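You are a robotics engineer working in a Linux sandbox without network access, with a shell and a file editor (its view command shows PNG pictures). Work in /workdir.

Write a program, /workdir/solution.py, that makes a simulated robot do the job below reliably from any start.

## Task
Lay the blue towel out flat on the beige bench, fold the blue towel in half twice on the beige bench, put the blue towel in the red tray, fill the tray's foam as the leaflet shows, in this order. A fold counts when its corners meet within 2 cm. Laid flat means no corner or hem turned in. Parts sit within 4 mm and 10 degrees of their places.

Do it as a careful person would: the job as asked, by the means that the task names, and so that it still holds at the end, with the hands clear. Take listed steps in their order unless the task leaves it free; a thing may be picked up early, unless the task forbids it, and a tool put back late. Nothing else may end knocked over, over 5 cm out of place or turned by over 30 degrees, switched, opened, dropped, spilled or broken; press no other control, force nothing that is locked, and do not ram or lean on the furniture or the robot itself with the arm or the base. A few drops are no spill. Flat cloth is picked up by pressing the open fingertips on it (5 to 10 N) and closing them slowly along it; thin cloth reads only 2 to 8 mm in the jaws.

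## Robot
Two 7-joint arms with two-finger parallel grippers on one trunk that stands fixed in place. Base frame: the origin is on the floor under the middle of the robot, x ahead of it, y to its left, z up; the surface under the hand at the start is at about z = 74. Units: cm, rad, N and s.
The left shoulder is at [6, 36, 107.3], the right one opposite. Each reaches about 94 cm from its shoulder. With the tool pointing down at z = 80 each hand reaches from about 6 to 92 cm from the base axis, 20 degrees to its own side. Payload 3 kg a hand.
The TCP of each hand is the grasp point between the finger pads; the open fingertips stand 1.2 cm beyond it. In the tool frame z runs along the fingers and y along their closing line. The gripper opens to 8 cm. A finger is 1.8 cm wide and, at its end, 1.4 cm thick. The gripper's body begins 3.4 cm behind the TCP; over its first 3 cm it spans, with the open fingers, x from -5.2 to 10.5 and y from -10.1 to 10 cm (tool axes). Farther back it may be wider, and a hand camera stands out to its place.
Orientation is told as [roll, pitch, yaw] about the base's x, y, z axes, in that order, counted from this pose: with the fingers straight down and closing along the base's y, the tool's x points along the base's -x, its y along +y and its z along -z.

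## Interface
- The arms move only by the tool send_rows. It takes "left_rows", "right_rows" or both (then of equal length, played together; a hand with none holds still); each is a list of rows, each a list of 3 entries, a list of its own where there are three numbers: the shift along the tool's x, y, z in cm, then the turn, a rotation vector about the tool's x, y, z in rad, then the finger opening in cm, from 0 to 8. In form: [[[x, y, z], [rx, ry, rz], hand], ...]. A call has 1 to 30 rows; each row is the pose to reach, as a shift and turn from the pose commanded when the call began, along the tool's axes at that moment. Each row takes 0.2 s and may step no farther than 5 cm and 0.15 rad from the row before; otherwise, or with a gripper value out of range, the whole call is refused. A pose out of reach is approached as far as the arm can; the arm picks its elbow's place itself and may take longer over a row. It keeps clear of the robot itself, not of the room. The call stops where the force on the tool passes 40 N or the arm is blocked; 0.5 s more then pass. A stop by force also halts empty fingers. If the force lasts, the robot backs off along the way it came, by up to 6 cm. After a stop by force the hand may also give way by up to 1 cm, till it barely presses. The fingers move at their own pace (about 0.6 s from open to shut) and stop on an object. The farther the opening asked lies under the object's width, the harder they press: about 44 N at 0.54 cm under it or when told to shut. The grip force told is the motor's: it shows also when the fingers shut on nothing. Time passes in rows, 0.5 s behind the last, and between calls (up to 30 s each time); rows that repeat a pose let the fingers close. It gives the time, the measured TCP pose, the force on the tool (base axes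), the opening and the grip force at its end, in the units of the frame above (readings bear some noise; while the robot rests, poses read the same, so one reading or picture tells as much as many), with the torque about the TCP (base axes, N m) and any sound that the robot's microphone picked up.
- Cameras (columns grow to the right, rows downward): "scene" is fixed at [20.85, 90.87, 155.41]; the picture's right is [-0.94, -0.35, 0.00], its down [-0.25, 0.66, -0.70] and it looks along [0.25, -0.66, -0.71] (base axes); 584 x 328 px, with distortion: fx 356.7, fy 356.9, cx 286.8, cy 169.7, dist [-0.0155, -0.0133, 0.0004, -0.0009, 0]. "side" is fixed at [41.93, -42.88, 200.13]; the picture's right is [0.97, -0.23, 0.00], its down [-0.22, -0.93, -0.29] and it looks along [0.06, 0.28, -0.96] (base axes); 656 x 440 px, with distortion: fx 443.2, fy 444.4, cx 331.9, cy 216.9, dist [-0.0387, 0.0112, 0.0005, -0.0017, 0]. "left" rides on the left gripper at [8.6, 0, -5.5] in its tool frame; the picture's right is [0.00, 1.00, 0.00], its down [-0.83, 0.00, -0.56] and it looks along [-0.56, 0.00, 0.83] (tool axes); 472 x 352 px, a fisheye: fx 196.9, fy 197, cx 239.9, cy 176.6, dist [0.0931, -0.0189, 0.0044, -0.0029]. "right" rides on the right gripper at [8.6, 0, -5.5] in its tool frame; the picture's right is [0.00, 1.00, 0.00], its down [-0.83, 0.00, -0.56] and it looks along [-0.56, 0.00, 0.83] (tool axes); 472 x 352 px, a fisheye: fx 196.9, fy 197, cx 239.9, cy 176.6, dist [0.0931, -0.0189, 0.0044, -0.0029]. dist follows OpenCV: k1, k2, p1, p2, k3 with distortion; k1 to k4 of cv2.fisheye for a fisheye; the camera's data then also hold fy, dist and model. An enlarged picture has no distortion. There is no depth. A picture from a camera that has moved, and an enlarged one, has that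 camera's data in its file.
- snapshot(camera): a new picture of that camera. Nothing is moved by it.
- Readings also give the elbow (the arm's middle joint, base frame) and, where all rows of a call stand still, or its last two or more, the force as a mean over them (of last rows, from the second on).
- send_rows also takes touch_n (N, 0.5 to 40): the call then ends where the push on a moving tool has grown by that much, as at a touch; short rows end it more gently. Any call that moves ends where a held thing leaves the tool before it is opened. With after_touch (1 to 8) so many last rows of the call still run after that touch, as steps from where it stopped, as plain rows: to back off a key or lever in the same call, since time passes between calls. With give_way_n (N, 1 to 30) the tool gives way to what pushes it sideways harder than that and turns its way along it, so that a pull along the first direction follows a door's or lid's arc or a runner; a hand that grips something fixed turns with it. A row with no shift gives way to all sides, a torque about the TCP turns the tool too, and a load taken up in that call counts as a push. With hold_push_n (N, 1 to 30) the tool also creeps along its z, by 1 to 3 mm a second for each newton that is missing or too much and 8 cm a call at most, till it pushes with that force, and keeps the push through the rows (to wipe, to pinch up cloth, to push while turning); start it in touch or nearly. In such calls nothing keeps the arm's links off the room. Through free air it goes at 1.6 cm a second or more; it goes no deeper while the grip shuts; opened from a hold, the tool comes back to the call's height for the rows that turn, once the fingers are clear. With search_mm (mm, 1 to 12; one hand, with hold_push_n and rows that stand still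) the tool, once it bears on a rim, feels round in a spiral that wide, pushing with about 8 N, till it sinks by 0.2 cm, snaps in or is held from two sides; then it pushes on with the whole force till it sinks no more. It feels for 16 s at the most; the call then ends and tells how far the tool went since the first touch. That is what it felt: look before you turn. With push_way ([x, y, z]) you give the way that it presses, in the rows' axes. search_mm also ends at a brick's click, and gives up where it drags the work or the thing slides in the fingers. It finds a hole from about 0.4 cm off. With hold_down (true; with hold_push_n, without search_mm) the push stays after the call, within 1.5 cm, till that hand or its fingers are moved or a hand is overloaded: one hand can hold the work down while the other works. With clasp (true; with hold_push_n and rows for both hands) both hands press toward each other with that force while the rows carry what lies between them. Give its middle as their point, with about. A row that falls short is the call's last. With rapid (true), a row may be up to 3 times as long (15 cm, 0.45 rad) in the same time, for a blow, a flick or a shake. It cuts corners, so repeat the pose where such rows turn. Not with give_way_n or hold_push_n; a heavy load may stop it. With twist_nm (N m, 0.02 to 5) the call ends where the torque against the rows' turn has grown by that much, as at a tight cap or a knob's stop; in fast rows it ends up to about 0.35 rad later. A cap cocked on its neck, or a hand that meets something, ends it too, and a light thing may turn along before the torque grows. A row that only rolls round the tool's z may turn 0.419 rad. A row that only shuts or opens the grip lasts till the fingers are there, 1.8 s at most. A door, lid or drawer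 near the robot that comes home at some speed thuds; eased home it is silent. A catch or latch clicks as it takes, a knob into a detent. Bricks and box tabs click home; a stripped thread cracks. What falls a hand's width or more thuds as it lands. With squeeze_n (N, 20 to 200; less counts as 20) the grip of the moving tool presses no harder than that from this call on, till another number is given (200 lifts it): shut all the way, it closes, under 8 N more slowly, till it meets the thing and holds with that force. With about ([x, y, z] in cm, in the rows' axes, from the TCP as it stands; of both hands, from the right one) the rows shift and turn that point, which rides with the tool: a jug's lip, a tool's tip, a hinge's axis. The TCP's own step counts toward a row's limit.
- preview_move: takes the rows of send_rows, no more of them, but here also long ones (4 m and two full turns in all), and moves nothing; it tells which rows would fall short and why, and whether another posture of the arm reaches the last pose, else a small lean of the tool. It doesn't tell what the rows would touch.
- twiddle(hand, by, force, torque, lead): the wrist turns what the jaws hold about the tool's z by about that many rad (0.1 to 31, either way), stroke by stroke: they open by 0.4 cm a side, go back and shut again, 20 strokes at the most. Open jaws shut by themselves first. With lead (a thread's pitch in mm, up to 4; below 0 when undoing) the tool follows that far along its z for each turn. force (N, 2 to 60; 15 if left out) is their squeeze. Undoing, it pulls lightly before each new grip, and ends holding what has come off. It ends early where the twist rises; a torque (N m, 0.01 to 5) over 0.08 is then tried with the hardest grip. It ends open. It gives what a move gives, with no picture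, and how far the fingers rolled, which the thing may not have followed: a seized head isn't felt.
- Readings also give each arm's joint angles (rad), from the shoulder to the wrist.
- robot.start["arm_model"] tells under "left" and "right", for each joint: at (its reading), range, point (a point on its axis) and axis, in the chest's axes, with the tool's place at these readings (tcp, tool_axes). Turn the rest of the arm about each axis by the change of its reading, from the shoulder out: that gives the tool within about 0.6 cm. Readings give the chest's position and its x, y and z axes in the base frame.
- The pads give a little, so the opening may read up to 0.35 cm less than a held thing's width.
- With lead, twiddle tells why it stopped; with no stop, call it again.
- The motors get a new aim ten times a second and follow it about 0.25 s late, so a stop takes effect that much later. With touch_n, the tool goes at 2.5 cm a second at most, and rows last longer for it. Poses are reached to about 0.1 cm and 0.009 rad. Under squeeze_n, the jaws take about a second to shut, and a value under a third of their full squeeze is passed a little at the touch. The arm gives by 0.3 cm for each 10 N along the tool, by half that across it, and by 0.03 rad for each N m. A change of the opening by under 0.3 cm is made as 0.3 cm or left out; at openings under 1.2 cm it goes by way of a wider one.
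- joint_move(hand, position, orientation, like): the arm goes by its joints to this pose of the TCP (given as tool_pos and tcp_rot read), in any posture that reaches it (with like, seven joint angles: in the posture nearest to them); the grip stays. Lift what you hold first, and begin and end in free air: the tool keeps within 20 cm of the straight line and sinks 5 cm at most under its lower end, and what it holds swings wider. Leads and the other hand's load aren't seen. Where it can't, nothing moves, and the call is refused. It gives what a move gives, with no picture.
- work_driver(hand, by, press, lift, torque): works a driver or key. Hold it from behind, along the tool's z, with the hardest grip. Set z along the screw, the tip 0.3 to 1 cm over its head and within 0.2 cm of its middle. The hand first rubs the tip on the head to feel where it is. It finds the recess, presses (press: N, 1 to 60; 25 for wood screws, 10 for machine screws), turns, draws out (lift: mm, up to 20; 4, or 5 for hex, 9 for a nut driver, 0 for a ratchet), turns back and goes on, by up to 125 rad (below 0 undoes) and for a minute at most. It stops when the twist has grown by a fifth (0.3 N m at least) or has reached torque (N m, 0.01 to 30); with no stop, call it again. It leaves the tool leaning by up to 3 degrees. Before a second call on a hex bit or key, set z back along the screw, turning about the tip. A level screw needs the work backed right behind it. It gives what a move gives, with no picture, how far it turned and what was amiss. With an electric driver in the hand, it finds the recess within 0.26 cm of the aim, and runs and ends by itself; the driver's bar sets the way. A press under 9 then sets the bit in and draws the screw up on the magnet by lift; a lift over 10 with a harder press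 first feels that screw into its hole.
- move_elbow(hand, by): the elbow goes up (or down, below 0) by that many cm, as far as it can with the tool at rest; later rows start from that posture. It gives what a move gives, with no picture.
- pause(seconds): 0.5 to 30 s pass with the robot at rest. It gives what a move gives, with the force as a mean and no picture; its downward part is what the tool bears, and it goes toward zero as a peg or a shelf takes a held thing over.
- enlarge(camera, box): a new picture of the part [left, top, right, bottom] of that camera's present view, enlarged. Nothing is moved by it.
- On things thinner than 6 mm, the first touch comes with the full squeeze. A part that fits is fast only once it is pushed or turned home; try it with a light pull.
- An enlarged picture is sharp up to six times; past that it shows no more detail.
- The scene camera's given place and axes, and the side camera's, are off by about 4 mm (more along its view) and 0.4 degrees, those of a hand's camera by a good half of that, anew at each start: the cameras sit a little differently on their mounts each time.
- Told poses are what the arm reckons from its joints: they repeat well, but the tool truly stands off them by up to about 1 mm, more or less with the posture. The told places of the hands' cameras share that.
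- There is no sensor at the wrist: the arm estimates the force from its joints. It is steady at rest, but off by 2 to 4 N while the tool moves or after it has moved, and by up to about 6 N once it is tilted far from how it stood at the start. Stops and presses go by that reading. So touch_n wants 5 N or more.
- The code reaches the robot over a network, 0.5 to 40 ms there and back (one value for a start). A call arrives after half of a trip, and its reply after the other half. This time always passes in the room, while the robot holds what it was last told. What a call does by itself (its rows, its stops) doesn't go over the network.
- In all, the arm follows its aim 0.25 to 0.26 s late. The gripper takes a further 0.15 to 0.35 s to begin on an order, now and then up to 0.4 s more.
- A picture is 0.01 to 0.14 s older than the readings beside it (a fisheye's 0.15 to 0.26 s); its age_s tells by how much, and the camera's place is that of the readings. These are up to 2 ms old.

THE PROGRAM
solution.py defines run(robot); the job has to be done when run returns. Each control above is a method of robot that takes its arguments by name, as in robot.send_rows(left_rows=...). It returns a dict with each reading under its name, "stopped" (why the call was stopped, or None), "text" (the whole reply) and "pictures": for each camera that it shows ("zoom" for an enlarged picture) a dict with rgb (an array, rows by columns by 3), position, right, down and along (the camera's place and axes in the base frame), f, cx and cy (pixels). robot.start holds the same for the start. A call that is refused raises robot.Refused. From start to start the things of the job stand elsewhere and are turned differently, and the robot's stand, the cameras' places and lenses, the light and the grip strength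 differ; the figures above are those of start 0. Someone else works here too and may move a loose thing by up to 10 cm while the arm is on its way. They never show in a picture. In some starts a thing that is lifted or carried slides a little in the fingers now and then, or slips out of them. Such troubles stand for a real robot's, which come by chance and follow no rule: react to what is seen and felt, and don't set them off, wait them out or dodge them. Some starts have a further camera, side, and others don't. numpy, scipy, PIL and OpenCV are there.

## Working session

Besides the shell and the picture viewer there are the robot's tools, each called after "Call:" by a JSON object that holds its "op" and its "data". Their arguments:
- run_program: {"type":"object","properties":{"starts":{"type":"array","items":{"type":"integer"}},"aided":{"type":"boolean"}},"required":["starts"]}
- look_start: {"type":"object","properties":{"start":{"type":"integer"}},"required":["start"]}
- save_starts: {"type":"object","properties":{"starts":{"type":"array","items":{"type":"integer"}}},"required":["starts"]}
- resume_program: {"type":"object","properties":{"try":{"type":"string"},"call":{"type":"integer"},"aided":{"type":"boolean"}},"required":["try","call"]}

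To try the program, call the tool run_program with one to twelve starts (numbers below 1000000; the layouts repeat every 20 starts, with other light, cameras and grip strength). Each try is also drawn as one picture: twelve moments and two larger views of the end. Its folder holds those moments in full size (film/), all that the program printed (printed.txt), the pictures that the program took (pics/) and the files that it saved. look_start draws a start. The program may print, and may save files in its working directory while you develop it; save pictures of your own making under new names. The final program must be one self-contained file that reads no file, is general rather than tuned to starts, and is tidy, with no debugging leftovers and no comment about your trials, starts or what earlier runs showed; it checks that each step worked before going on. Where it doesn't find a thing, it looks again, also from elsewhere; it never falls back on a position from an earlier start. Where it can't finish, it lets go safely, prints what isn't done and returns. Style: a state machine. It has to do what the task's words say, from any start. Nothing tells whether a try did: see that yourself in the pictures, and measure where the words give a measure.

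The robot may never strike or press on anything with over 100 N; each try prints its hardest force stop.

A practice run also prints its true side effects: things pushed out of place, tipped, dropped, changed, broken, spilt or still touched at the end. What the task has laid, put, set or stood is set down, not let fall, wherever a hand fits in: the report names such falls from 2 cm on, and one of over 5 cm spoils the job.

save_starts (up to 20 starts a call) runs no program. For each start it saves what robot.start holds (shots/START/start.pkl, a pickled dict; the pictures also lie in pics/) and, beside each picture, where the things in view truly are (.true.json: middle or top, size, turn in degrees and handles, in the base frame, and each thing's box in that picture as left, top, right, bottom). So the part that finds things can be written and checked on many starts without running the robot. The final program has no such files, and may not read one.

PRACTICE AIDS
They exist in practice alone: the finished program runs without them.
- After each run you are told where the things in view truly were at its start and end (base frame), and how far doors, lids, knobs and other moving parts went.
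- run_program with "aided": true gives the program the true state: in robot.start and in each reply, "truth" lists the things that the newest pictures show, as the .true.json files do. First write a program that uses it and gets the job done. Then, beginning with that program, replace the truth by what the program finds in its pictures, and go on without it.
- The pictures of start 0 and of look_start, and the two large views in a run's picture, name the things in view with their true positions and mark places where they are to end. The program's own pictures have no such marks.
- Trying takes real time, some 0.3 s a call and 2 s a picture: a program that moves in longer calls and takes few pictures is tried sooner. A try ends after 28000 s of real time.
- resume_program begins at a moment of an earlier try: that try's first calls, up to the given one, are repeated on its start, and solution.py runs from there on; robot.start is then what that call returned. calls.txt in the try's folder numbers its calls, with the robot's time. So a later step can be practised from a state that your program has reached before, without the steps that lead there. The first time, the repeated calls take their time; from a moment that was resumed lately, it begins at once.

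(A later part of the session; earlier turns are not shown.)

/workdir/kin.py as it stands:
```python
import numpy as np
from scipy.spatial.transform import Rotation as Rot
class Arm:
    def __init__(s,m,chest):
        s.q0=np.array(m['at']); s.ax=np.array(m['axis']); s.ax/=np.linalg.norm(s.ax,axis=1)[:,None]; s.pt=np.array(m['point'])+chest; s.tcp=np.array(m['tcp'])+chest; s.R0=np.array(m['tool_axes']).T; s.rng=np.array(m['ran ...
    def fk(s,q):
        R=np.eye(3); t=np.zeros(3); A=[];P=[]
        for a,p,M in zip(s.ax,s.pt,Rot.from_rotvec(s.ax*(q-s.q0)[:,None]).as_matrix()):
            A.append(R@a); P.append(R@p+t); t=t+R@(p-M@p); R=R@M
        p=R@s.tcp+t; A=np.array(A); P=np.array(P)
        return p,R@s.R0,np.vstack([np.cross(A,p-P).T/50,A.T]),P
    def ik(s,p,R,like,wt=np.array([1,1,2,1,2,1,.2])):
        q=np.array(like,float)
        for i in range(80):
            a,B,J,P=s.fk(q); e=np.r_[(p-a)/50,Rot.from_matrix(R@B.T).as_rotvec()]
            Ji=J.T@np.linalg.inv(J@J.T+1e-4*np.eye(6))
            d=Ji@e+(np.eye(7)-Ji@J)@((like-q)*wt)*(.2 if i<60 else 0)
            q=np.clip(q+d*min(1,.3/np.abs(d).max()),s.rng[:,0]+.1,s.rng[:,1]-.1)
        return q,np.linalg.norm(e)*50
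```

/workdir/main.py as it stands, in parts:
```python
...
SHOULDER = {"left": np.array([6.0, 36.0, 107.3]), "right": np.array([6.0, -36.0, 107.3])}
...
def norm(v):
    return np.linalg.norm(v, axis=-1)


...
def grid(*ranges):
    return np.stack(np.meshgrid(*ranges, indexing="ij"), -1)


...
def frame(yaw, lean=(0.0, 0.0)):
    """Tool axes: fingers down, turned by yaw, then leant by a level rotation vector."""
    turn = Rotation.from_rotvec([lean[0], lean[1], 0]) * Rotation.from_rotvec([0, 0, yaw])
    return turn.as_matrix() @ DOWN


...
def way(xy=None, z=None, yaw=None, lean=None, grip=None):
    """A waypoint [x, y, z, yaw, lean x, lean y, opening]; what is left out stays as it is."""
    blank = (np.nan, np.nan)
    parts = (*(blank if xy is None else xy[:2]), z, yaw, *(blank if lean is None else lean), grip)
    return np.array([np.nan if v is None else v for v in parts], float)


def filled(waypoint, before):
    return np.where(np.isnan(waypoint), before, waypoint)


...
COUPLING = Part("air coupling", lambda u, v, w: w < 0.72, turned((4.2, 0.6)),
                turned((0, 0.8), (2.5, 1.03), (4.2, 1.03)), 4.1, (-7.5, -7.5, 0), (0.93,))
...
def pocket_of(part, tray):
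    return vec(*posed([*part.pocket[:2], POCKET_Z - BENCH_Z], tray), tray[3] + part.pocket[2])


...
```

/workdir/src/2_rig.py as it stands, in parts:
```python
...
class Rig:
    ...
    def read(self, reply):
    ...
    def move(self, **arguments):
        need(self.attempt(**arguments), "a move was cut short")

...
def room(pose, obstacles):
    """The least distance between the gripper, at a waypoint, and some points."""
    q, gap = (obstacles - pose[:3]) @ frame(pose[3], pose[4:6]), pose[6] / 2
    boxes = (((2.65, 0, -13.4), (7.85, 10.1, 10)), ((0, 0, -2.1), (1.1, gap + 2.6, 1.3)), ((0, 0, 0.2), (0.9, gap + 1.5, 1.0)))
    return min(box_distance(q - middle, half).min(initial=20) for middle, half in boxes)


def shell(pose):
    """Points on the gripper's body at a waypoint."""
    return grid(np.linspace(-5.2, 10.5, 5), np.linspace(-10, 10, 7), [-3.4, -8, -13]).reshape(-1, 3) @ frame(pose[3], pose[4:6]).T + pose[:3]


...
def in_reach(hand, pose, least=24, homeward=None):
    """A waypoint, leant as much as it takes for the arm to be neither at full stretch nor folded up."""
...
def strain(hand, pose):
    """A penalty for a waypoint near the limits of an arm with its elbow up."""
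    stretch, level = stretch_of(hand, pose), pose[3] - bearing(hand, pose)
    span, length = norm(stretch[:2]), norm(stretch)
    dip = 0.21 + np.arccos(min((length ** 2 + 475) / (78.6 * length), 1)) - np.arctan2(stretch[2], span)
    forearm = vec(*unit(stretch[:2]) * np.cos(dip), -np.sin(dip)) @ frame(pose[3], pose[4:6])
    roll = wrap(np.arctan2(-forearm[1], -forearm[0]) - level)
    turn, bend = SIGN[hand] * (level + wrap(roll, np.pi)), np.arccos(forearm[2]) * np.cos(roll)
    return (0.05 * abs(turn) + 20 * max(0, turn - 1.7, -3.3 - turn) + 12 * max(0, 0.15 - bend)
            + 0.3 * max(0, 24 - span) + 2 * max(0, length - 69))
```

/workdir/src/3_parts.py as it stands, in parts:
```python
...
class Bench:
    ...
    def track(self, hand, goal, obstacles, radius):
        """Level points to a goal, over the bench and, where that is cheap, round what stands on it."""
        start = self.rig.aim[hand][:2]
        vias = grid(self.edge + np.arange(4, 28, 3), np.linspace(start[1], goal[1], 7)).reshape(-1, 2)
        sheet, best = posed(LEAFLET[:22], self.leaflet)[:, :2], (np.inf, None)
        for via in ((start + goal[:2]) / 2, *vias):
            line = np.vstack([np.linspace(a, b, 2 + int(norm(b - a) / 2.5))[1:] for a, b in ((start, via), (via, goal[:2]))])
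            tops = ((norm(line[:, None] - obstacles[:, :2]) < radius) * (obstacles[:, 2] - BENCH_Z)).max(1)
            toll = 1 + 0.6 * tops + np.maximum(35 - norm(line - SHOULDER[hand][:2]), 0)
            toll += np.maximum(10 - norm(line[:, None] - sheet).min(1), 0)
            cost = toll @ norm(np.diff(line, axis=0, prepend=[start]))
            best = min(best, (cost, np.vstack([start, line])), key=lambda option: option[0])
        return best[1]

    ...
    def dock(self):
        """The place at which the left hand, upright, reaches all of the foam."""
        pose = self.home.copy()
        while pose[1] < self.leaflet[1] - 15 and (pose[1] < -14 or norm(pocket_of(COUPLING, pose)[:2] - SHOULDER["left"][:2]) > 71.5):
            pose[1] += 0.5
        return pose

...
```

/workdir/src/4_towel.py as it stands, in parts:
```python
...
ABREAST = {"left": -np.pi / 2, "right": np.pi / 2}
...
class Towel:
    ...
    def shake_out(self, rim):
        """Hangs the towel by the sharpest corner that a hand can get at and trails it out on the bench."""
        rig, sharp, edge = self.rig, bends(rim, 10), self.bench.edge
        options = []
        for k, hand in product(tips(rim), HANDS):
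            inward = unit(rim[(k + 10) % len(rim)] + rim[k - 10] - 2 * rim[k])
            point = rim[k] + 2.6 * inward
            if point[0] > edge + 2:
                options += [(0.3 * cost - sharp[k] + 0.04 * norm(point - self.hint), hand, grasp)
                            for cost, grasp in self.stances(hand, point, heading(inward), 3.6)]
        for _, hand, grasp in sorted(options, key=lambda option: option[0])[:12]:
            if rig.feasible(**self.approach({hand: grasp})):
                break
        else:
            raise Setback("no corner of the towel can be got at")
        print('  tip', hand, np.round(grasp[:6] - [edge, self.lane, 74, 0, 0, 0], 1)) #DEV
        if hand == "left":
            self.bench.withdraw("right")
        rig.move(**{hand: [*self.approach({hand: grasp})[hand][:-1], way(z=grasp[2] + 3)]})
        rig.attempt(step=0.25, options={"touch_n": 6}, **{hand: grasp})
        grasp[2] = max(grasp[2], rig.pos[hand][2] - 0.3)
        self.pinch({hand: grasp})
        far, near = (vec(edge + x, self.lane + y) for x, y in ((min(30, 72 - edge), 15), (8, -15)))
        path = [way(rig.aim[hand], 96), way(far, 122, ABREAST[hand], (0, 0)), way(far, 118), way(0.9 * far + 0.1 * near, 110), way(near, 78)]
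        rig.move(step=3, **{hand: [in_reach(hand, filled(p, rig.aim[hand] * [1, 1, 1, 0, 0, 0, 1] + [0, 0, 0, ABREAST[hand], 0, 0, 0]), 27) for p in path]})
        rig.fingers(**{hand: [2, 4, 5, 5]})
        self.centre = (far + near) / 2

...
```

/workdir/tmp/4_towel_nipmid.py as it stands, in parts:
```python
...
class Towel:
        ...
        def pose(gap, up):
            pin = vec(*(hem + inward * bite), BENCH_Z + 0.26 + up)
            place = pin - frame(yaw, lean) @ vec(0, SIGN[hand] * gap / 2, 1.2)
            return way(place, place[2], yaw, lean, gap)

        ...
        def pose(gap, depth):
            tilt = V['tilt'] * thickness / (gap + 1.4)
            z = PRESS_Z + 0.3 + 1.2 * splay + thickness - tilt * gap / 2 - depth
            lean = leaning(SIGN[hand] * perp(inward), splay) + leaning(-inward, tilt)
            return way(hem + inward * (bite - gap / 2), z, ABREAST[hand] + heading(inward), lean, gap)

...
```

```bash
cd /workdir; cat src/5_job.py; cat devrun.py; cat solution.py; cat build.py; cat lg.sh; cat last.py
```

```text
# ---------------------------------------------------------------- the job

STEPS = ("lay the towel flat", "fold it twice", "put it in the tray", "fill the foam", "put the tray back")

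# state: (how often it may be entered, where to go on after a setback in it)
STATES = {
    "survey": (3, "survey"),
    "clear": (8, "clear"),
    "make_room": (12, "make_room"),
    "assess": (40, "make_room"),
    "spread": (12, "make_room"),
    "draw_out": (14, "make_room"),
    "shake_out": (10, "make_room"),
    "fold_once": (7, "make_room"),
    "fold_twice": (7, "make_room"),
    "stow": (6, "make_room"),
    "dock": (10, "dock"),
    "fill": (20, "dock"),
    "tidy": (3, "tidy"),
}


class Job:
    """The state machine: each state does its step, checks it and names the next state."""

    def __init__(self, robot):
        self.robot, self.rig = robot, Rig(robot)
        self.bench = Bench(self.rig)
        self.towel = Towel(self.rig, self.bench)
        self.visits, self.misses, self.done, self.rim = Counter(), Counter(), set(), None
        self.tried = []

    def run(self, state="survey"):
        while state:
            limit, fallback = STATES[state]
            self.visits[state] += 1
            if self.visits[state] > limit:
                print(f"Giving up on '{state}'.")
                state = None if state in ("survey", "tidy") else "tidy"
                continue
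            try:
                print('>>', state, self.mark()) #DEV
                state = getattr(self, state)()
            except (Setback, self.robot.Refused) as trouble:
                print(f"Setback in '{state}': {trouble}")
                self.let_go()
                state = fallback
        undone = [step for step in STEPS if step not in self.done]
        print("Not done: " + "; ".join(undone) if undone else "The job is done.")

    def let_go(self):
        """Puts down whatever is held and takes the open hands up."""
        rig, bench = self.rig, self.bench
        with suppress(Setback, self.robot.Refused):
            if bench.carried and rig.width[bench.carried[0]] > 1:
                bench.set_down(*bench.carried)
            elif not bench.carried and self.towel.lane is not None:
                self.towel.put_down()
        bench.carried = None
        for hand in HANDS:
            with suppress(self.robot.Refused):
                rig.fingers(**{hand: [min(8, max(rig.aim[hand][6], rig.width[hand] + 1.5, 3))] * 3})
                rig.attempt(**{hand: in_reach(hand, filled(way(z=max(88, rig.aim[hand][2])), rig.aim[hand]))})

    # ----- making ready

    def survey(self):
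        self.bench.survey()
        self.towel.lane = self.bench.home[1] + 23.7
        self.towel.centre = self.towel.hint = vec(self.bench.edge + 22, self.towel.lane + 7)
        return "clear"

    def in_the_way(self, part, pose):
        return pose[1] - part.width() / 2 < self.bench.home[1] + 53

    def clear(self):
        """Stands the parts that are in the towel's way farther off."""
        bench = self.bench
        if self.visits["clear"] > 1:
            self.towel.ready(ELBOW_UP)
        bench.find_loose(bench.loose())
        while True:
            blocking = [part for part, pose in bench.parts.items() if self.in_the_way(part, pose)]
            if not blocking:
                bench.withdraw("left")
                return "make_room"
            part = max(blocking, key=lambda p: p.height - 3 * self.misses[p])
            self.misses[part] += 1
            bench.shift("left", part, bench.free_spot("left", part, (bench.edge + 4, bench.leaflet[0] - 7), (bench.home[1] + 57, bench.end - 4)))
            self.misses[part] = 0

    def make_room(self):
        """Has the tray a little to the right, and the arms ready for the towel."""
        bench, aside = self.bench, self.bench.home - vec(0, 7, 0, 0)
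        if norm(bench.tray[:2] - aside[:2]) > 1.5:
            if self.visits["make_room"] > 1:
                self.towel.ready(ELBOW_UP)
            bench.slide_tray(aside)
        bench.heap = bench.heap[:0]
        self.towel.ready(ELBOW_OUT)
        return "assess"

    # ----- the towel

    def look(self, folds):
        """Looks at the towel; tells whether it lies neatly with so many folds."""
        self.rim = self.towel.view(*((13, 105) if folds == 2 else (21, 116)))
        self.info(folds) #DEV
        return is_neat(self.towel.scene, self.rim, folds)

    def assess(self):
        """Chooses what brings the towel nearer to lying flat."""
        self.done -= set(STEPS[:3])
        flat, box = self.look(0), Rectangle(self.rim)
        near = box.centre[0] - box.size[0] / 2 - self.bench.edge
        if flat and abs(box.centre[1] - self.towel.lane) < 4 and near < 6:
            self.done.add(STEPS[0])
            self.tried = []
            return "fold_once"
        if box.size[1] > 30 and area(self.rim) > 750 and near < 1 and self.tried[-2:] != ["draw_out"] * 2:
            state = "draw_out"
        elif area(self.rim) < 320 and self.visits["fold_twice"] and "shake_out" not in self.tried[-1:]:
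            state = "shake_out"
        else:
            state = "shake_out" if self.tried[-2:] == ["spread"] * 2 else "spread"
        self.tried.append(state)
        return state

    def spread(self):
        choice = self.towel.hem_grasps(self.rim)
        if not choice:
            self.tried.append("shake_out")
            return "shake_out"
        self.towel.spread(*choice)
        return "assess"

    def draw_out(self):
        self.towel.draw_out(self.rim)
        return "assess"

    def shake_out(self):
        self.towel.shake_out(self.rim)
        return "assess"

    def fold_once(self):
        self.towel.fold_once(self.rim)
        need(self.look(1), "the first fold is not neat")
        return "fold_twice"

    def fold_twice(self):
        self.towel.fold_twice(self.rim)
        need(self.look(2), "the second fold is not neat")
        self.done.add(STEPS[1])
        return "stow"

    def stow(self):
        bench = self.bench
        if norm(bench.berth()[:2] - bench.tray[:2]) > 1.5:
            bench.slide_tray(bench.berth())
            need(self.look(2), "the folded towel was disturbed")
        self.towel.stow(self.rim)
        self.look(2)
        inside = box_distance((self.rim - posed(COMPARTMENT, bench.tray)[:2]) @ posed(np.eye(3), bench.tray * [0, 0, 0, 1])[:2, :2].T, (11.1, 10.7))
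        need(inside.max() < 0.5 and grooves(self.towel.scene, self.rim, 2.2) < 6, "the towel does not lie folded in the tray")
        self.done.add(STEPS[2])
        return "dock"

    # ----- the foam

    def dock(self):
        """Brings the foam within the left hand's reach, and finds it and the parts that are still to go in."""
        bench = self.bench
        self.towel.ready(ELBOW_UP)
        bench.withdraw("left")
        bench.slide_tray(bench.dock())
        bench.find_loose(bench.loose())
        bench.gauge_foam("left")
        return "fill"

    def fill(self):
        bench = self.bench
        part = bench.loose()[0]
        bench.insert("left", part)
        bench.seating_error("left", part)
        if bench.loose():
            return "fill"
        self.done.add(STEPS[3])
        return "tidy"

    def tidy(self):
        """Slides the tray back to where it stood and takes the hands away."""
        bench = self.bench
        if STEPS[3] not in self.done:
            self.towel.ready(ELBOW_UP)
        bench.withdraw("left")
        bench.slide_tray(bench.home)
        self.done.add(STEPS[4])


def run(robot):
    Job(robot).run()
import sys,traceback,pickle,os
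import main
from main import *
from dev import Spy
NAMES={p.name:p for p in LEAFLET_ORDER}
def mark(j):
    b,t,r=j.bench,j.towel,j.robot
    S=dict(aim={h:a.copy() for h,a in j.rig.aim.items()},trim=j.rig.trim,mount=j.rig.mount,bench={k:v for k,v in vars(b).items() if k not in('rig','parts','seated','carried')},parts={p.name:q for p,q in b.parts.items()},seated=[p.name for p in b.seated],towel=dict(centre=t.centre,lane=t.lane,hint=t.hint),job=dict(visits=j.visits,done=j.done,rim=j.rim,tried=j.tried),scene=t.scene if j.rim is not None and len(j.done)==1 else None)
    pickle.dump(S,open('state%d.pkl'%r.n,'wb')); return '@%d t%.0f'%(r.n,r.t)
def restore(j,run,n):
    S=pickle.load(open('/workdir/runs/%s_start%d/state%d.pkl'%(run,j.robot.no,n),'rb'))
    j.rig.aim,j.rig.trim,j.rig.mount=S['aim'],S['trim'],S['mount']; vars(j.bench).update(S['bench']); vars(j.towel).update(S['towel']); vars(j).update(S.get('job',{})); j.towel.scene=S.get('scene')
    j.bench.parts={NAMES[k]:q for k,q in S['parts'].items()}; j.bench.seated=[NAMES[k] for k in S['seated']]
def info(j,folds):
    r,rim,v=j.robot,j.rim,j.towel.scene; R=Rectangle(rim); r.tw('look%d'%folds); r.keep('look%d_%d'%(folds,r.n),(rim,v.rgb.astype(np.uint8),v.origin))
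    print('   neat',is_neat(v,rim,folds),R.size,'area %.0f fill %.3f gap %.1f'%(area(rim),area(rim)/R.size.prod(),R.corner_gap()),'groove %.1f %.1f'%(grooves(v,rim,1.0),grooves(v,rim,1.8)),'c',R.centre-[r.edge,j.towel.lane],'%.2f'%heading(R.u))
Job.mark=mark; Job.info=info
def guard(robot,go):
    r=Spy(robot)
    try: go(Job(r),r)
    except Setback as e: print('ABORT',e)
    except Exception: print(traceback.format_exc())
    r.report()
def variant(V):
    p='/workdir/tmp/count'; n=int(open(p).read()); open(p,'w').write(str(n+1)); print('variant',n,V[n%len(V)]); return V[n%len(V)]
import sys
sys.path.insert(0,'/workdir')
from devrun import *
def run(robot): guard(robot,go)
def go(j,r):
    main.V['pics']=1
    j.run()
import glob,sys,re
src='\n\n'.join(open(f).read().rstrip()+'\n' for f in sorted(glob.glob('/workdir/src/*.py')))
open('/workdir/main.py','w').write(src)
if 'final' in sys.argv:
    out=''.join(l for l in src.splitlines(True) if '#DEV' not in l and 'DBG' not in l)
    open('/workdir/solution.py','w').write(out)
#!/bin/bash
for d in $(ls -d runs/$1* | sort -t t -k3 -n); do echo == ${d#runs/}; grep -v '^ *!![0-9]* stops so far[^/]*$' $d/log.txt | sed 's/ *!![0-9]* stops so far[^/]*$//; s/stops so far[^/]*\///' | grep -E "${2:-.}" | cut -c1-${3:-200}; done
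import glob,cv2,sys
from mont import mont
# last.py n cols size runs...
n,cols,sz=map(int,sys.argv[1:4]); ims=[]
for d in sys.argv[4:]:
  for dd in sorted(glob.glob(f'runs/{d}*'),key=lambda d:(d[:8],int(d.split('start')[1]))):
    f=sorted(x for x in glob.glob(dd+'/pics/*.png') if '/000_' not in x)[-n:]
    for x in f:
        i=cv2.imread(x); k=sz/max(i.shape[:2]); i=cv2.resize(i,None,fx=k,fy=k,interpolation=cv2.INTER_AREA); cv2.putText(i,dd.split('start')[1]+':'+x.split('/')[-1][:3],(3,14),0,.45,(0,255,255),1); ims.append(i)
    if n==cols: ims+=[ims[0]*0]*(n-len(f))
cv2.imwrite('tmp/a.png',mont(ims,cols))
```

```bash
cd /workdir; cat dev.py; cat tmp/t_fake.py; ls; ls runs 2>/dev/null | tail
```

```text
import re,sys,os,time,pickle
import numpy as np
np.set_printoptions(precision=2,suppress=True,legacy='1.25',linewidth=200)
class Spy:
    """logs every call"""
    def __init__(s,robot):
        s._r=robot; s.start=robot.start; s.Refused=robot.Refused; s.truth={}; s.n=0; s.t0=time.time(); s.t=0
        s.f=open('calls.log','w',buffering=1); s._see(robot.start)
        s.no=int(re.findall(r'start(\d+)',os.getcwd())[-1])
        s.T=pickle.load(open('/workdir/data/truth.pkl','rb'))[s.no%20]
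        s.edge=s.T['beige bench_top']['top'][0]-23.75; s.ty=s.T['red tray']['centre'][1]+11.5; s.o=np.array([s.edge,s.ty,74])
        if 'left' not in s.start.get('pictures',{}) or 'right' not in s.start['pictures']:
            s.start=dict(s.start); s.start['pictures']={}
            for c in('left','right'): q=robot.snapshot(camera=c); s._see(q); s.start['pictures'].update(q['pictures'])
            s.start.setdefault('arm_model',pickle.load(open('/workdir/shots/0/start.pkl','rb'))['arm_model'])
        sys.stdout=open('log.txt','w',buffering=1)
    def _see(s,r):
        for t in r.get('truth',[]): s.truth[t['name']+('_top' if 'top' in t else '')]=t
    def __getattr__(s,name):
        fn=getattr(s._r,name)
        def call(**kw):
            r=fn(**kw); s._see(r); s.n+=1
            o=' '.join(f'{k}={v}' for k,v in kw.items() if not k.endswith('rows'))
            hs=[h for h in('left','right') if h+'_rows' in kw or kw.get('hand')==h]
            l=f"{s.n} {name} {o}"
            if 'left_tool_pos' in r:
                s.t=r['time']; l+=f" t{r['time']}"
                for h in hs: l+=f" |{h[0]}{len(kw.get(h+'_rows',[]))} {r[h+'_tool_pos']} {np.round(r[h+'_tcp_rot'],2).tolist()} w{r[h+'_gripper_width']} F{r[h+'_ft_force']} q{np.round(r[h+'_joint angles'],1).tolist()}"
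            known=('tool_pos','tcp_rot','ft_force','torque:','gripper_width','grip_force','joint angles','elbow:','joints allow','chest ','time:','mean force','stops so far','stops so')
            ex=[x for x in r['text'].split('\n') if x.strip() and not any(k in x for k in known)] if name not in('snapshot','enlarge') else []
            if ex:
                l+=' !! '+' / '.join(ex)
                if name!='preview_move' and 'changed by as much' not in ex[0] and 'since the first touch' not in ex[0]: print(f'  !!{s.n}',re.sub(r' out of reach, approached as far as the arm can| \(the readings are from after the stop\)|; the commanded pose is now the measured one|the force on the tool passed its| \(1 is at the shoulder\)','',' / '.join(ex))[:150])
            s.f.write(l.replace(', ',',')+'\n')
            return r
        return call
    def tw(s,tag):
        t=s.truth.get('blue towel')
        if t: print(f"[{tag}] #{s.n} t{s.t:.0f}/{time.time()-s.t0:.0f}",' '.join('(%.1f %.1f %.1f)'%tuple(np.array(c)-s.o) for c in t.get('own_corners')),t.get('lies_open'),'top %.1f'%(t.get('top_z')-74),s.meet())
        else: print(f"[{tag}] #{s.n} t{s.t:.0f}/{time.time()-s.t0:.0f}")
    def meet(s):
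        o=s.own(); d=sorted(np.linalg.norm(o[i]-o[k]) for i in range(4) for k in range(i))
        return 'MEET %.1f'%d[-1] if d[-1]<8 else 'meet %.1f'%d[1] if d[1]<8 else ''
    def report(s):
        T=s.truth
        if 'red tray' not in T: return
        from main import LEAFLET_ORDER,pocket_of,vec,wrap
        t=T['red tray']; tray=vec(*t['centre'][:2],74,np.radians(t['yaw']+90)); s.tw('end')
        print('END tray',tray[:2]-s.T['red tray']['centre'][:2],'%.1f'%np.degrees(tray[3]),' '.join('%s %.2f/%.2f/%.0f'%(p.name[:3],np.linalg.norm(T[p.name]['centre'][:2]-pocket_of(p,tray)[:2]),T[p.name]['centre'][2]-s.T[p.name]['centre'][2]-.5,np.degrees(wrap(np.radians(T[p.name]['yaw'])-pocket_of(p,tray)[3],p.period)) if p.period else 0) for p in LEAFLET_ORDER if p.name in T))
    def own(s): return np.array(s.truth['blue towel']['own_corners'])[:,:2]
    def keep(s,name,obj): pickle.dump((obj,s.truth),open(name+'.pkl','wb'))

def load(f):
    import json,cv2
    c=json.load(open(f[:-3]+'json')); c={k:(np.array(v) if isinstance(v,list) else v) for k,v in c.items()}; c['rgb']=cv2.imread(f)[...,::-1].copy(); return c
import sys,pickle,io,contextlib; sys.path.insert(0,'/workdir')
from main import *
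from kin import Arm
np.set_printoptions(precision=1,suppress=True,legacy='1.25',linewidth=200)
T=pickle.load(open('/workdir/data/truth.pkl','rb')); S0=pickle.load(open('/workdir/shots/0/start.pkl','rb'))
ARM=Arm(S0['arm_model']['left'],np.array([0,0,107.3]))
class Fake(Rig):
    def __init__(s):
        s.aim={'left':vec(50,40,100,0,0,0,8),'right':vec(50,-40,100,0,0,0,8)}; s.width={'left':8,'right':8}; s.pos={h:s.aim[h][:3] for h in HANDS}; s.axes={}; s.log=[]; s.q=np.array([0,.1,0,2.1,0,.9,0.])
    def send(s,poses,options):
        for h,p in poses.items():
            s.log+=[(q,s.b.carried[1] if s.b.carried else s.part) for q in p]; s.aim[h]=p[-1].copy(); s.pos[h]=p[-1][:3]; s.width[h]=p[-1][6] or s.part.width()
            s.axes[h]=frame(p[-1][3],p[-1][4:6])
        return True
def check(rig,b,tag,out):
    worst=(9,None); qlo=np.full(7,9.); qhi=-qlo; err=0; top=0
    for p,part in rig.log:
        p=p.copy(); p[6]=max(p[6],part.width()*(p[6]==0)); r=room(p,b.obstacles(part))
        if r<worst[0]: worst=(r,p)
    for p,part in rig.log[::2]:
        like=np.array([rig.q[0],rig.q[1],0,rig.q[3],0,rig.q[5],rig.q[6]]); q,e=ARM.ik(p[:3],frame(p[3],p[4:6]),like,np.array([0,0,2,0,1,0,0])); rig.q=q; (e>1.2 and err<=1.2 and print('     first',p,q,e)); err=max(err,e); qlo=np.minimum(qlo,q); qhi=np.maximum(qhi,q)
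    flag=worst[0]<0.3 or err>1.2 or qlo[5]<-.1 or qlo[6]<-3.45 or qhi[6]>1.95
    if flag or '-v' in sys.argv: print('  ',tag,'room %.1f'%worst[0],worst[1][:4],'err %.1f q6 %.2f q7 %.2f %.2f'%(err,qlo[5],qlo[6],qhi[6]),out.strip()[:70])
    rig.log=[]; rig.q=rig.q if err<.3 else np.array([0,.1,0,2.1,0,.9,rig.q[6]])
for n in map(int,sys.argv[1].split(',')):
    t=T[n]; rig=Fake(); b=Bench(rig); rig.b=b; b.edge=t['beige bench_top']['top'][0]-24.4; b.home=vec(*t['red tray']['centre'][:2],74,0); b.tray=b.home.copy(); b.end=b.home[1]+11.5+79
    L=t['leaflet']; yaw=np.radians(L['yaw']+90); c=vec(*L['centre'][:2]); b.leaflet=vec(*(c-towards(yaw)*6.6-perp(towards(yaw))*21),74,yaw)
    b.parts={p:vec(*t[p.name]['centre'][:2],74,np.radians(t[p.name]['yaw'])) for p in LEAFLET_ORDER}
    def inspect(hand,part,goal):
        g=b.plan(hand,part,goal)[0]; rig.fingers(left=8); b.travel(hand,b.hover(part,g),87)
    b.inspect=inspect; b.check_held=lambda *a:0
    print(n,'dock',b.dock()[:2],b.dock()[1]-b.home[1])
    for part in sorted(b.parts,key=lambda p:-p.height):
        if b.parts[part][1]-part.width()/2<b.home[1]+53:
            rig.part=part; o=io.StringIO()
            try:
                with contextlib.redirect_stdout(o): b.shift('left',part,b.free_spot('left',part,(b.edge+4,b.leaflet[0]-7),(b.home[1]+57,b.end-4)))
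            except Setback as e: print('   !!',part.name,e,o.getvalue()); b.parts[part]=b.free_spot('left',part,(b.edge+4,b.leaflet[0]-7),(b.home[1]+57,b.end-4))
            check(rig,b,'park',o.getvalue())
    b.tray=b.dock()
    for part in LEAFLET_ORDER:
        rig.part=part; o=io.StringIO()
        try:
            with contextlib.redirect_stdout(o): b.insert('left',part)
        except Setback as e: print('   !!',part.name,e,o.getvalue())
        b.tray[2]-=3; check(rig,b,'fill',o.getvalue()); b.tray[2]+=3
__pycache__
build.py
core.py
data
dev.py
devrun.py
exp.py
heapshow.py
kin.py
last.py
lg.sh
lib.py
main.py
mont.py
pics
runs
shots
show.py
solution.py
src
start0
t_col.py
t_corner.py
t_foam.py
t_part.py
tmp
057_start173
057_start178
058_start164
058_start171
058_start173
058_start178
059_start164
059_start171
059_start173
059_start178
```

```bash
cd /workdir; python - <<'E'
import re
def sub(f,a,b):
    s=open(f).read(); assert s.count(a)==1,(f,a,s.count(a)); open(f,'w').write(s.replace(a,b))
sub('src/2_rig.py','''    boxes = (((2.65, 0, -13.4), (7.85, 10.1, 10)), ((0, 0, -2.1), (1.1, gap + 2.6, 1.3)), ((0, 0, 0.2), (0.9, gap + 1.5, 1.0)))
''','''    boxes = (((0, 0, -13.4), (3.8, 10.1, 10)), ((2.65, 0, -13.4), (7.85, 5.5, 10)),
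             ((0, 0, -2.1), (1.1, gap + 2.6, 1.3)), ((0, 0, 0.2), (0.9, gap + 1.5, 1.0)))
''')
sub('src/2_rig.py','''    return grid(np.linspace(-5.2, 10.5, 5), np.linspace(-10, 10, 7), [-3.4, -8, -13]).reshape(-1, 3) @ frame(pose[3], pose[4:6]).T + pose[:3]
''','''    housing, camera = (grid(xs, np.linspace(-y, y, 7), [-3.4, -8, -13]).reshape(-1, 3) for xs, y in (([-3.8, 0, 3.8], 10), ([-5.2, 7, 10.5], 5.5)))
    return np.vstack([housing, camera]) @ frame(pose[3], pose[4:6]).T + pose[:3]
''')
sub('src/2_rig.py','2 * max(0, length - 69))','2 * max(0, length - 68))')
sub('src/3_parts.py','''            toll = 1 + 0.6 * tops + np.maximum(35 - norm(line - SHOULDER[hand][:2]), 0)
''','''            span = norm(line - SHOULDER[hand][:2])
            toll = 1 + 0.6 * tops + np.maximum(35 - span, 0) + 3 * np.maximum(span - max(span[0], span[-1], 66), 0)
''')
sub('src/3_parts.py','(pose[1] < -14 or norm(pocket_of(COUPLING, pose)[:2] - SHOULDER["left"][:2]) > 71.5)','(pose[1] < -10 or norm(pocket_of(COUPLING, pose)[:2] - SHOULDER["left"][:2]) > 69)')
sub('src/4_towel.py','''        path = [way(rig.aim[hand], 96), way(far, 122, ABREAST[hand], (0, 0)), way(far, 118), way(0.9 * far + 0.1 * near, 110), way(near, 78)]
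        rig.move(step=3, **{hand: [in_reach(hand, filled(p, rig.aim[hand] * [1, 1, 1, 0, 0, 0, 1] + [0, 0, 0, ABREAST[hand], 0, 0, 0]), 27) for p in path]})
''','''        path = ((rig.aim[hand], 96), (far, 122), (far, 118), (0.9 * far + 0.1 * near, 110), (near, 78))
        rig.move(step=3, **{hand: [in_reach(hand, way(xy, z, ABREAST[hand], (0, 0), 0), 27) for xy, z in path]})
''')
E
python build.py; time python tmp/t_fake.py 0,1,2,3,4,5,6,7,8,9,10,11,12,13,14,15,16,17,18,19 2>&1 | cut -c1-200
```

```text
0 dock [ 56.5 -10. ] 24.0
1 dock [ 56.5 -10. ] 19.0
2 dock [61.5 -6. ] 18.0
3 dock [66.5 -0.5] 23.5
4 dock [66.5 -0.5] 28.5
5 dock [ 51.5 -10. ] 24.0
6 dock [ 51.5 -10. ] 14.0
7 dock [ 56.5 -10. ] 24.0
8 dock [ 46.5 -10. ] 14.0
     first [39.  43.6 82.4 -0.5 -0.1 -0.2  0. ] [-1.6  0.2  1.1  2.9 -0.7 -0.  -0.3] 1.7696775003800296
   park room -0.5 [63.5 16.1 87.   0.2] err 1.8 q6 -0.14 q7 -2.56 1.06 take l thr 0.3 [67.5 16.1 77.6  0.2  0.1 -0.3] -1.0 set -0.30 2.3
     first [35.5 48.2 87.   1.3 -0.   0.   8. ] [-0.4 -0.2 -0.   2.9  0.   0.5  0.9] 1.2698061919367951
   fill room 2.2 [39.  -9.5 77.6  0. ] err 2.9 q6 0.34 q7 0.17 1.01 take l bit 2.3 [31.1 48.2 77.5  1.5 -0.3  0. ] 0.0 in [ 0.   0.  -0.4]
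9 dock [ 56.5 -10. ] 24.0
   fill room 0.7 [49.  -9.5 77.6  1.6] err 0.2 q6 0.26 q7 -0.32 1.98 take l bit 1.0 [46.3 21.5 77.5 -0.7  0.2  0.2] 1.6 in [ 0.   0.  -0.4]
   fill room 0.5 [ 42.5 -10.4  78.2  -1. ] err 0.2 q6 0.10 q7 -0.14 1.98 take l thr 0.5 [42.2 29.5 77.8 -0.1  0.   0. ] -1.0 in [ 0.   0.  -0.4
10 dock [ 56.5 -10. ] 24.0
11 dock [ 51.5 -10. ] 29.0
12 dock [61.5 -6. ] 28.0
13 dock [ 56.5 -10. ] 29.0
14 dock [ 56.5 -10. ] 19.0
15 dock [ 56.5 -10. ] 9.0
   fill room 0.2 [ 42.5 -10.4  77.7  -2.4] err 0.0 q6 0.36 q7 -2.64 -0.76 take l thr 0.5 [39.9 39.5 77.6 -1.8 -0.3  0.1] -2.4 in [ 0.   0.  -0.4
16 dock [61.5 -6. ] 18.0
17 dock [ 46.5 -10. ] 14.0
18 dock [ 46.5 -10. ] 9.0
19 dock [61.5 -6. ] 23.0
real	3m26.559s
user	3m26.565s
sys	0m0.080s
```

Call:
{"op": "run_program", "data": {"starts": [173,178,164,171,179,165], "aided": true}}

```text
start 173: the program ran to its end; ended at 32 s after 27 calls; force stops 0; side effects: none; picture: runs/060_start173/film.png
truly, at the start (base frame, cm): blue towel middle [61.5, -11.6, 75.9], its own corners [[65.2, -10.1, 74.1], [70.9, -15.6, 75.6], [65.6, -23.0, 75.1], [52.7, -3.4, 74.1]], 31% lying open; beige bench top [59.7, -7.0, 74.0], turned -90.0 degrees; red tray top [63.0, -39.0, 74.4], turned -90.0 degrees; grease tin middle [50.2, 22.5, 75.8], turned 7.0 degrees; oil bottle middle [42.0, 32.1, 78.3], turned -12.0 degrees; threadlock bottle middle [61.6, 21.7, 77.5], turned 20.0 degrees; bit case middle [49.5, 34.5, 76.1], turned -66.0 degrees; earplug case middle [62.0, 33.6, 76.0], turned 24.0 degrees; air coupling middle [41.5, 38.9, 76.1], turned 105.0 degrees; red tray middle [56.5, -39.0, 75.5], turned -90.0 degrees; leaflet middle [75.8, 31.4, 88.3], turned -94.0 degrees
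truly, at the end (base frame, cm): blue towel middle [61.5, -11.6, 75.9], its own corners [[65.2, -10.1, 74.1], [70.9, -15.6, 75.6], [65.6, -23.0, 75.1], [52.7, -3.4, 74.1]], 31% lying open; beige bench top [59.7, -7.0, 74.0], turned -90.0 degrees; red tray top [63.0, -45.9, 74.4], turned -90.0 degrees; grease tin middle [50.2, 22.5, 75.8], turned 7.0 degrees; oil bottle middle [42.0, 32.1, 78.3], turned -12.0 degrees; threadlock bottle middle [61.6, 21.7, 77.5], turned 20.0 degrees; bit case middle [49.5, 34.5, 76.1], turned -66.0 degrees; earplug case middle [62.0, 33.6, 76.0], turned 24.0 degrees; air coupling middle [41.5, 38.9, 76.1], turned 105.0 degrees; leaflet middle [75.8, 31.4, 88.3], turned -94.0 degrees; red tray middle [56.5, -45.9, 75.5], turned -90.0 degrees

start 178: the program ran to its end; ended at 97 s after 62 calls; force stops 0; side effects: none; picture: runs/060_start178/film.png
truly, at the start (base frame, cm): blue towel middle [56.2, 10.2, 75.9], its own corners [[58.0, 13.7, 74.1], [65.6, 10.5, 74.1], [64.9, 1.8, 75.0], [44.5, 12.8, 74.1]], 31% lying open; beige bench top [49.7, 13.0, 74.0], turned -90.0 degrees; red tray top [53.0, -19.0, 74.4], turned -90.0 degrees; grease tin middle [40.0, 40.3, 75.8], turned -160.0 degrees; oil bottle middle [32.1, 32.5, 78.3], turned -145.0 degrees; threadlock bottle middle [41.5, 29.6, 77.5], turned -128.0 degrees; bit case middle [37.6, 50.3, 76.1], turned 25.0 degrees; earplug case middle [47.3, 24.6, 76.0], turned 139.0 degrees; air coupling middle [55.1, 56.3, 76.1], turned -89.0 degrees; leaflet middle [66.9, 47.7, 88.3], turned -91.0 degrees; red tray middle [46.5, -19.0, 75.5], turned -90.0 degrees
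truly, at the end (base frame, cm): blue towel middle [56.2, 10.2, 75.9], its own corners [[58.0, 13.7, 74.1], [65.6, 10.5, 74.1], [64.9, 1.8, 75.0], [44.5, 12.8, 74.1]], 31% lying open; beige bench top [49.7, 13.0, 74.0], turned -90.0 degrees; red tray top [53.1, -26.0, 74.4], turned -90.0 degrees; grease tin middle [40.0, 40.3, 75.8], turned -160.0 degrees; oil bottle middle [32.3, 63.0, 78.3], turned -75.0 degrees; threadlock bottle middle [50.3, 37.8, 77.5], turned -150.0 degrees; bit case middle [37.6, 50.3, 76.1], turned 25.0 degrees; earplug case middle [48.2, 47.8, 76.0], turned 89.0 degrees; air coupling middle [55.1, 56.3, 76.1], turned -89.0 degrees; leaflet middle [66.9, 47.7, 88.3], turned -91.0 degrees; red tray middle [46.6, -26.0, 75.5], turned -90.0 degrees

start 164: the program ran to its end; ended at 96 s after 54 calls; force stops 0; side effects: none; picture: runs/060_start164/film.png
truly, at the start (base frame, cm): blue towel middle [71.4, 5.6, 76.0], its own corners [[73.8, 6.3, 74.1], [79.7, -1.6, 75.3], [75.1, -6.2, 75.9], [62.4, 13.8, 77.1]], 29% lying open; beige bench top [69.8, 3.0, 74.0], turned -90.0 degrees; red tray top [73.0, -29.0, 74.4], turned -90.0 degrees; grease tin middle [65.1, 15.6, 75.8], turned -90.0 degrees; oil bottle middle [50.9, 31.8, 78.3], turned -137.0 degrees; threadlock bottle middle [57.0, 46.1, 77.5], turned 121.0 degrees; bit case middle [68.8, 24.3, 76.1], turned -10.0 degrees; earplug case middle [69.6, 30.0, 76.0], turned -17.0 degrees; air coupling middle [62.7, 37.2, 76.1], turned 115.0 degrees; red tray middle [66.5, -29.0, 75.5], turned -90.0 degrees; leaflet middle [86.0, 40.6, 88.3], turned -89.0 degrees
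truly, at the end (base frame, cm): blue towel middle [71.4, 5.6, 75.9], its own corners [[73.8, 6.3, 74.1], [79.7, -1.6, 75.3], [75.1, -6.2, 75.9], [63.9, 15.4, 74.1]], 30% lying open; beige bench top [69.8, 3.0, 74.0], turned -90.0 degrees; red tray top [73.1, -35.8, 74.4], turned -90.0 degrees; grease tin middle [64.3, 54.0, 75.8], turned -176.0 degrees; oil bottle middle [50.9, 31.8, 78.3], turned -137.0 degrees; threadlock bottle middle [57.0, 46.1, 77.5], turned 121.0 degrees; bit case middle [69.3, 45.0, 76.1], turned 180.0 degrees; earplug case middle [69.6, 30.0, 76.0], turned -17.0 degrees; air coupling middle [62.7, 37.2, 76.1], turned 115.0 degrees; leaflet middle [86.0, 40.6, 88.3], turned -89.0 degrees; red tray middle [66.6, -35.8, 75.5], turned -90.0 degrees

start 171: the program ran to its end; ended at 50 s after 36 calls; force stops 0; side effects: none; picture: runs/060_start171/film.png
truly, at the start (base frame, cm): blue towel middle [54.0, -8.9, 76.1], its own corners [[58.1, -9.2, 74.1], [62.0, -15.4, 75.5], [52.7, -20.8, 74.1], [46.8, 2.0, 74.1]], 31% lying open; beige bench top [54.7, -7.0, 74.0], turned -90.0 degrees; red tray top [58.0, -39.0, 74.4], turned -90.0 degrees; grease tin middle [57.8, 27.8, 75.8], turned -38.0 degrees; oil bottle middle [34.1, 21.8, 78.3], turned 126.0 degrees; threadlock bottle middle [33.4, 8.6, 77.5], turned -24.0 degrees; bit case middle [34.1, 37.1, 76.1], turned -61.0 degrees; earplug case middle [43.2, 28.3, 76.0], turned -23.0 degrees; air coupling middle [44.8, 21.2, 76.1], turned 3.0 degrees; red tray middle [51.5, -39.0, 75.5], turned -90.0 degrees; leaflet middle [71.4, 31.5, 88.3], turned -90.0 degrees
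truly, at the end (base frame, cm): blue towel middle [54.0, -8.9, 76.1], its own corners [[58.1, -9.2, 74.1], [62.0, -15.4, 75.5], [52.7, -20.8, 74.1], [46.8, 2.0, 74.1]], 31% lying open; beige bench top [54.7, -7.0, 74.0], turned -90.0 degrees; red tray top [58.0, -45.6, 74.4], turned -90.0 degrees; grease tin middle [57.8, 27.8, 75.8], turned -38.0 degrees; oil bottle middle [34.1, 21.8, 78.3], turned 126.0 degrees; threadlock bottle middle [55.1, 18.1, 77.5], turned 4.0 degrees; bit case middle [34.1, 37.1, 76.1], turned -61.0 degrees; earplug case middle [43.2, 28.3, 76.0], turned -23.0 degrees; air coupling middle [44.8, 21.2, 76.1], turned 3.0 degrees; leaflet middle [71.4, 31.5, 88.3], turned -90.0 degrees; red tray middle [51.5, -45.6, 75.5], turned -90.0 degrees

start 179: the program ran to its end; ended at 22 s after 26 calls; force stops 0; side effects: none; picture: runs/060_start179/film.png
truly, at the start (base frame, cm): blue towel middle [68.7, 7.5, 76.0], its own corners [[73.6, 9.3, 74.1], [78.0, 3.8, 76.2], [71.7, -4.6, 74.1], [58.0, 16.5, 74.2]], 30% lying open; beige bench top [64.8, 3.0, 74.0], turned -90.0 degrees; red tray top [68.0, -29.0, 74.4], turned -90.0 degrees; grease tin middle [66.3, 45.3, 75.8], turned -50.0 degrees; oil bottle middle [53.7, 51.0, 78.3], turned -173.0 degrees; threadlock bottle middle [58.4, 24.5, 77.5], turned 61.0 degrees; bit case middle [66.8, 30.2, 76.1], turned -81.0 degrees; earplug case middle [57.6, 39.5, 76.0], turned 71.0 degrees; air coupling middle [56.4, 19.5, 76.1], turned -114.0 degrees; red tray middle [61.5, -29.0, 75.5], turned -90.0 degrees; leaflet middle [80.8, 37.7, 88.3], turned -91.0 degrees
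truly, at the end (base frame, cm): blue towel middle [68.7, 7.5, 76.0], its own corners [[73.6, 9.3, 74.1], [78.0, 3.8, 76.2], [71.7, -4.6, 74.1], [58.0, 16.5, 74.2]], 30% lying open; beige bench top [64.8, 3.0, 74.0], turned -90.0 degrees; red tray top [68.0, -29.0, 74.4], turned -90.0 degrees; grease tin middle [66.3, 45.3, 75.8], turned -50.0 degrees; oil bottle middle [53.7, 51.0, 78.3], turned -173.0 degrees; threadlock bottle middle [58.4, 24.5, 77.5], turned 61.0 degrees; bit case middle [66.8, 30.2, 76.1], turned -81.0 degrees; earplug case middle [57.6, 39.5, 76.0], turned 71.0 degrees; air coupling middle [56.4, 19.5, 76.1], turned -114.0 degrees; red tray middle [61.5, -29.0, 75.5], turned -90.0 degrees; leaflet middle [80.8, 37.7, 88.3], turned -91.0 degrees

start 165: the program ran to its end; ended at 94 s after 61 calls; force stops 0; side effects: none; picture: runs/060_start165/film.png
truly, at the start (base frame, cm): blue towel middle [55.8, -2.3, 76.1], its own corners [[59.2, -0.7, 74.1], [63.4, -9.7, 74.6], [55.9, -14.5, 74.1], [49.2, 9.0, 74.1]], 32% lying open; beige bench top [54.7, -2.0, 74.0], turned -90.0 degrees; red tray top [58.0, -34.0, 74.4], turned -90.0 degrees; grease tin middle [56.5, 39.7, 75.8], turned -161.0 degrees; oil bottle middle [50.9, 11.7, 78.3], turned 170.0 degrees; threadlock bottle middle [56.5, 15.8, 77.5], turned -7.0 degrees; bit case middle [41.1, 40.7, 76.1], turned 52.0 degrees; earplug case middle [44.5, 31.6, 76.0], turned -50.0 degrees; air coupling middle [34.5, 11.9, 76.1], turned -16.0 degrees; leaflet middle [70.4, 35.9, 88.3], turned -93.0 degrees; red tray middle [51.5, -34.0, 75.5], turned -90.0 degrees
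truly, at the end (base frame, cm): blue towel middle [55.8, -2.3, 76.1], its own corners [[59.2, -0.7, 74.1], [63.4, -9.7, 74.6], [55.9, -14.5, 74.1], [49.2, 9.0, 74.1]], 32% lying open; beige bench top [54.7, -2.0, 74.0], turned -90.0 degrees; red tray top [58.0, -40.8, 74.4], turned -90.0 degrees; grease tin middle [56.5, 39.7, 75.8], turned -161.0 degrees; oil bottle middle [50.9, 51.9, 78.3], turned -58.0 degrees; threadlock bottle middle [52.8, 22.8, 77.5], turned -2.0 degrees; bit case middle [41.1, 40.7, 76.1], turned 52.0 degrees; earplug case middle [44.5, 31.6, 76.0], turned -50.0 degrees; air coupling middle [40.8, 22.7, 76.1], turned 5.0 degrees; leaflet middle [70.4, 35.9, 88.3], turned -93.0 degrees; red tray middle [51.5, -40.8, 75.5], turned -90.0 degrees
```

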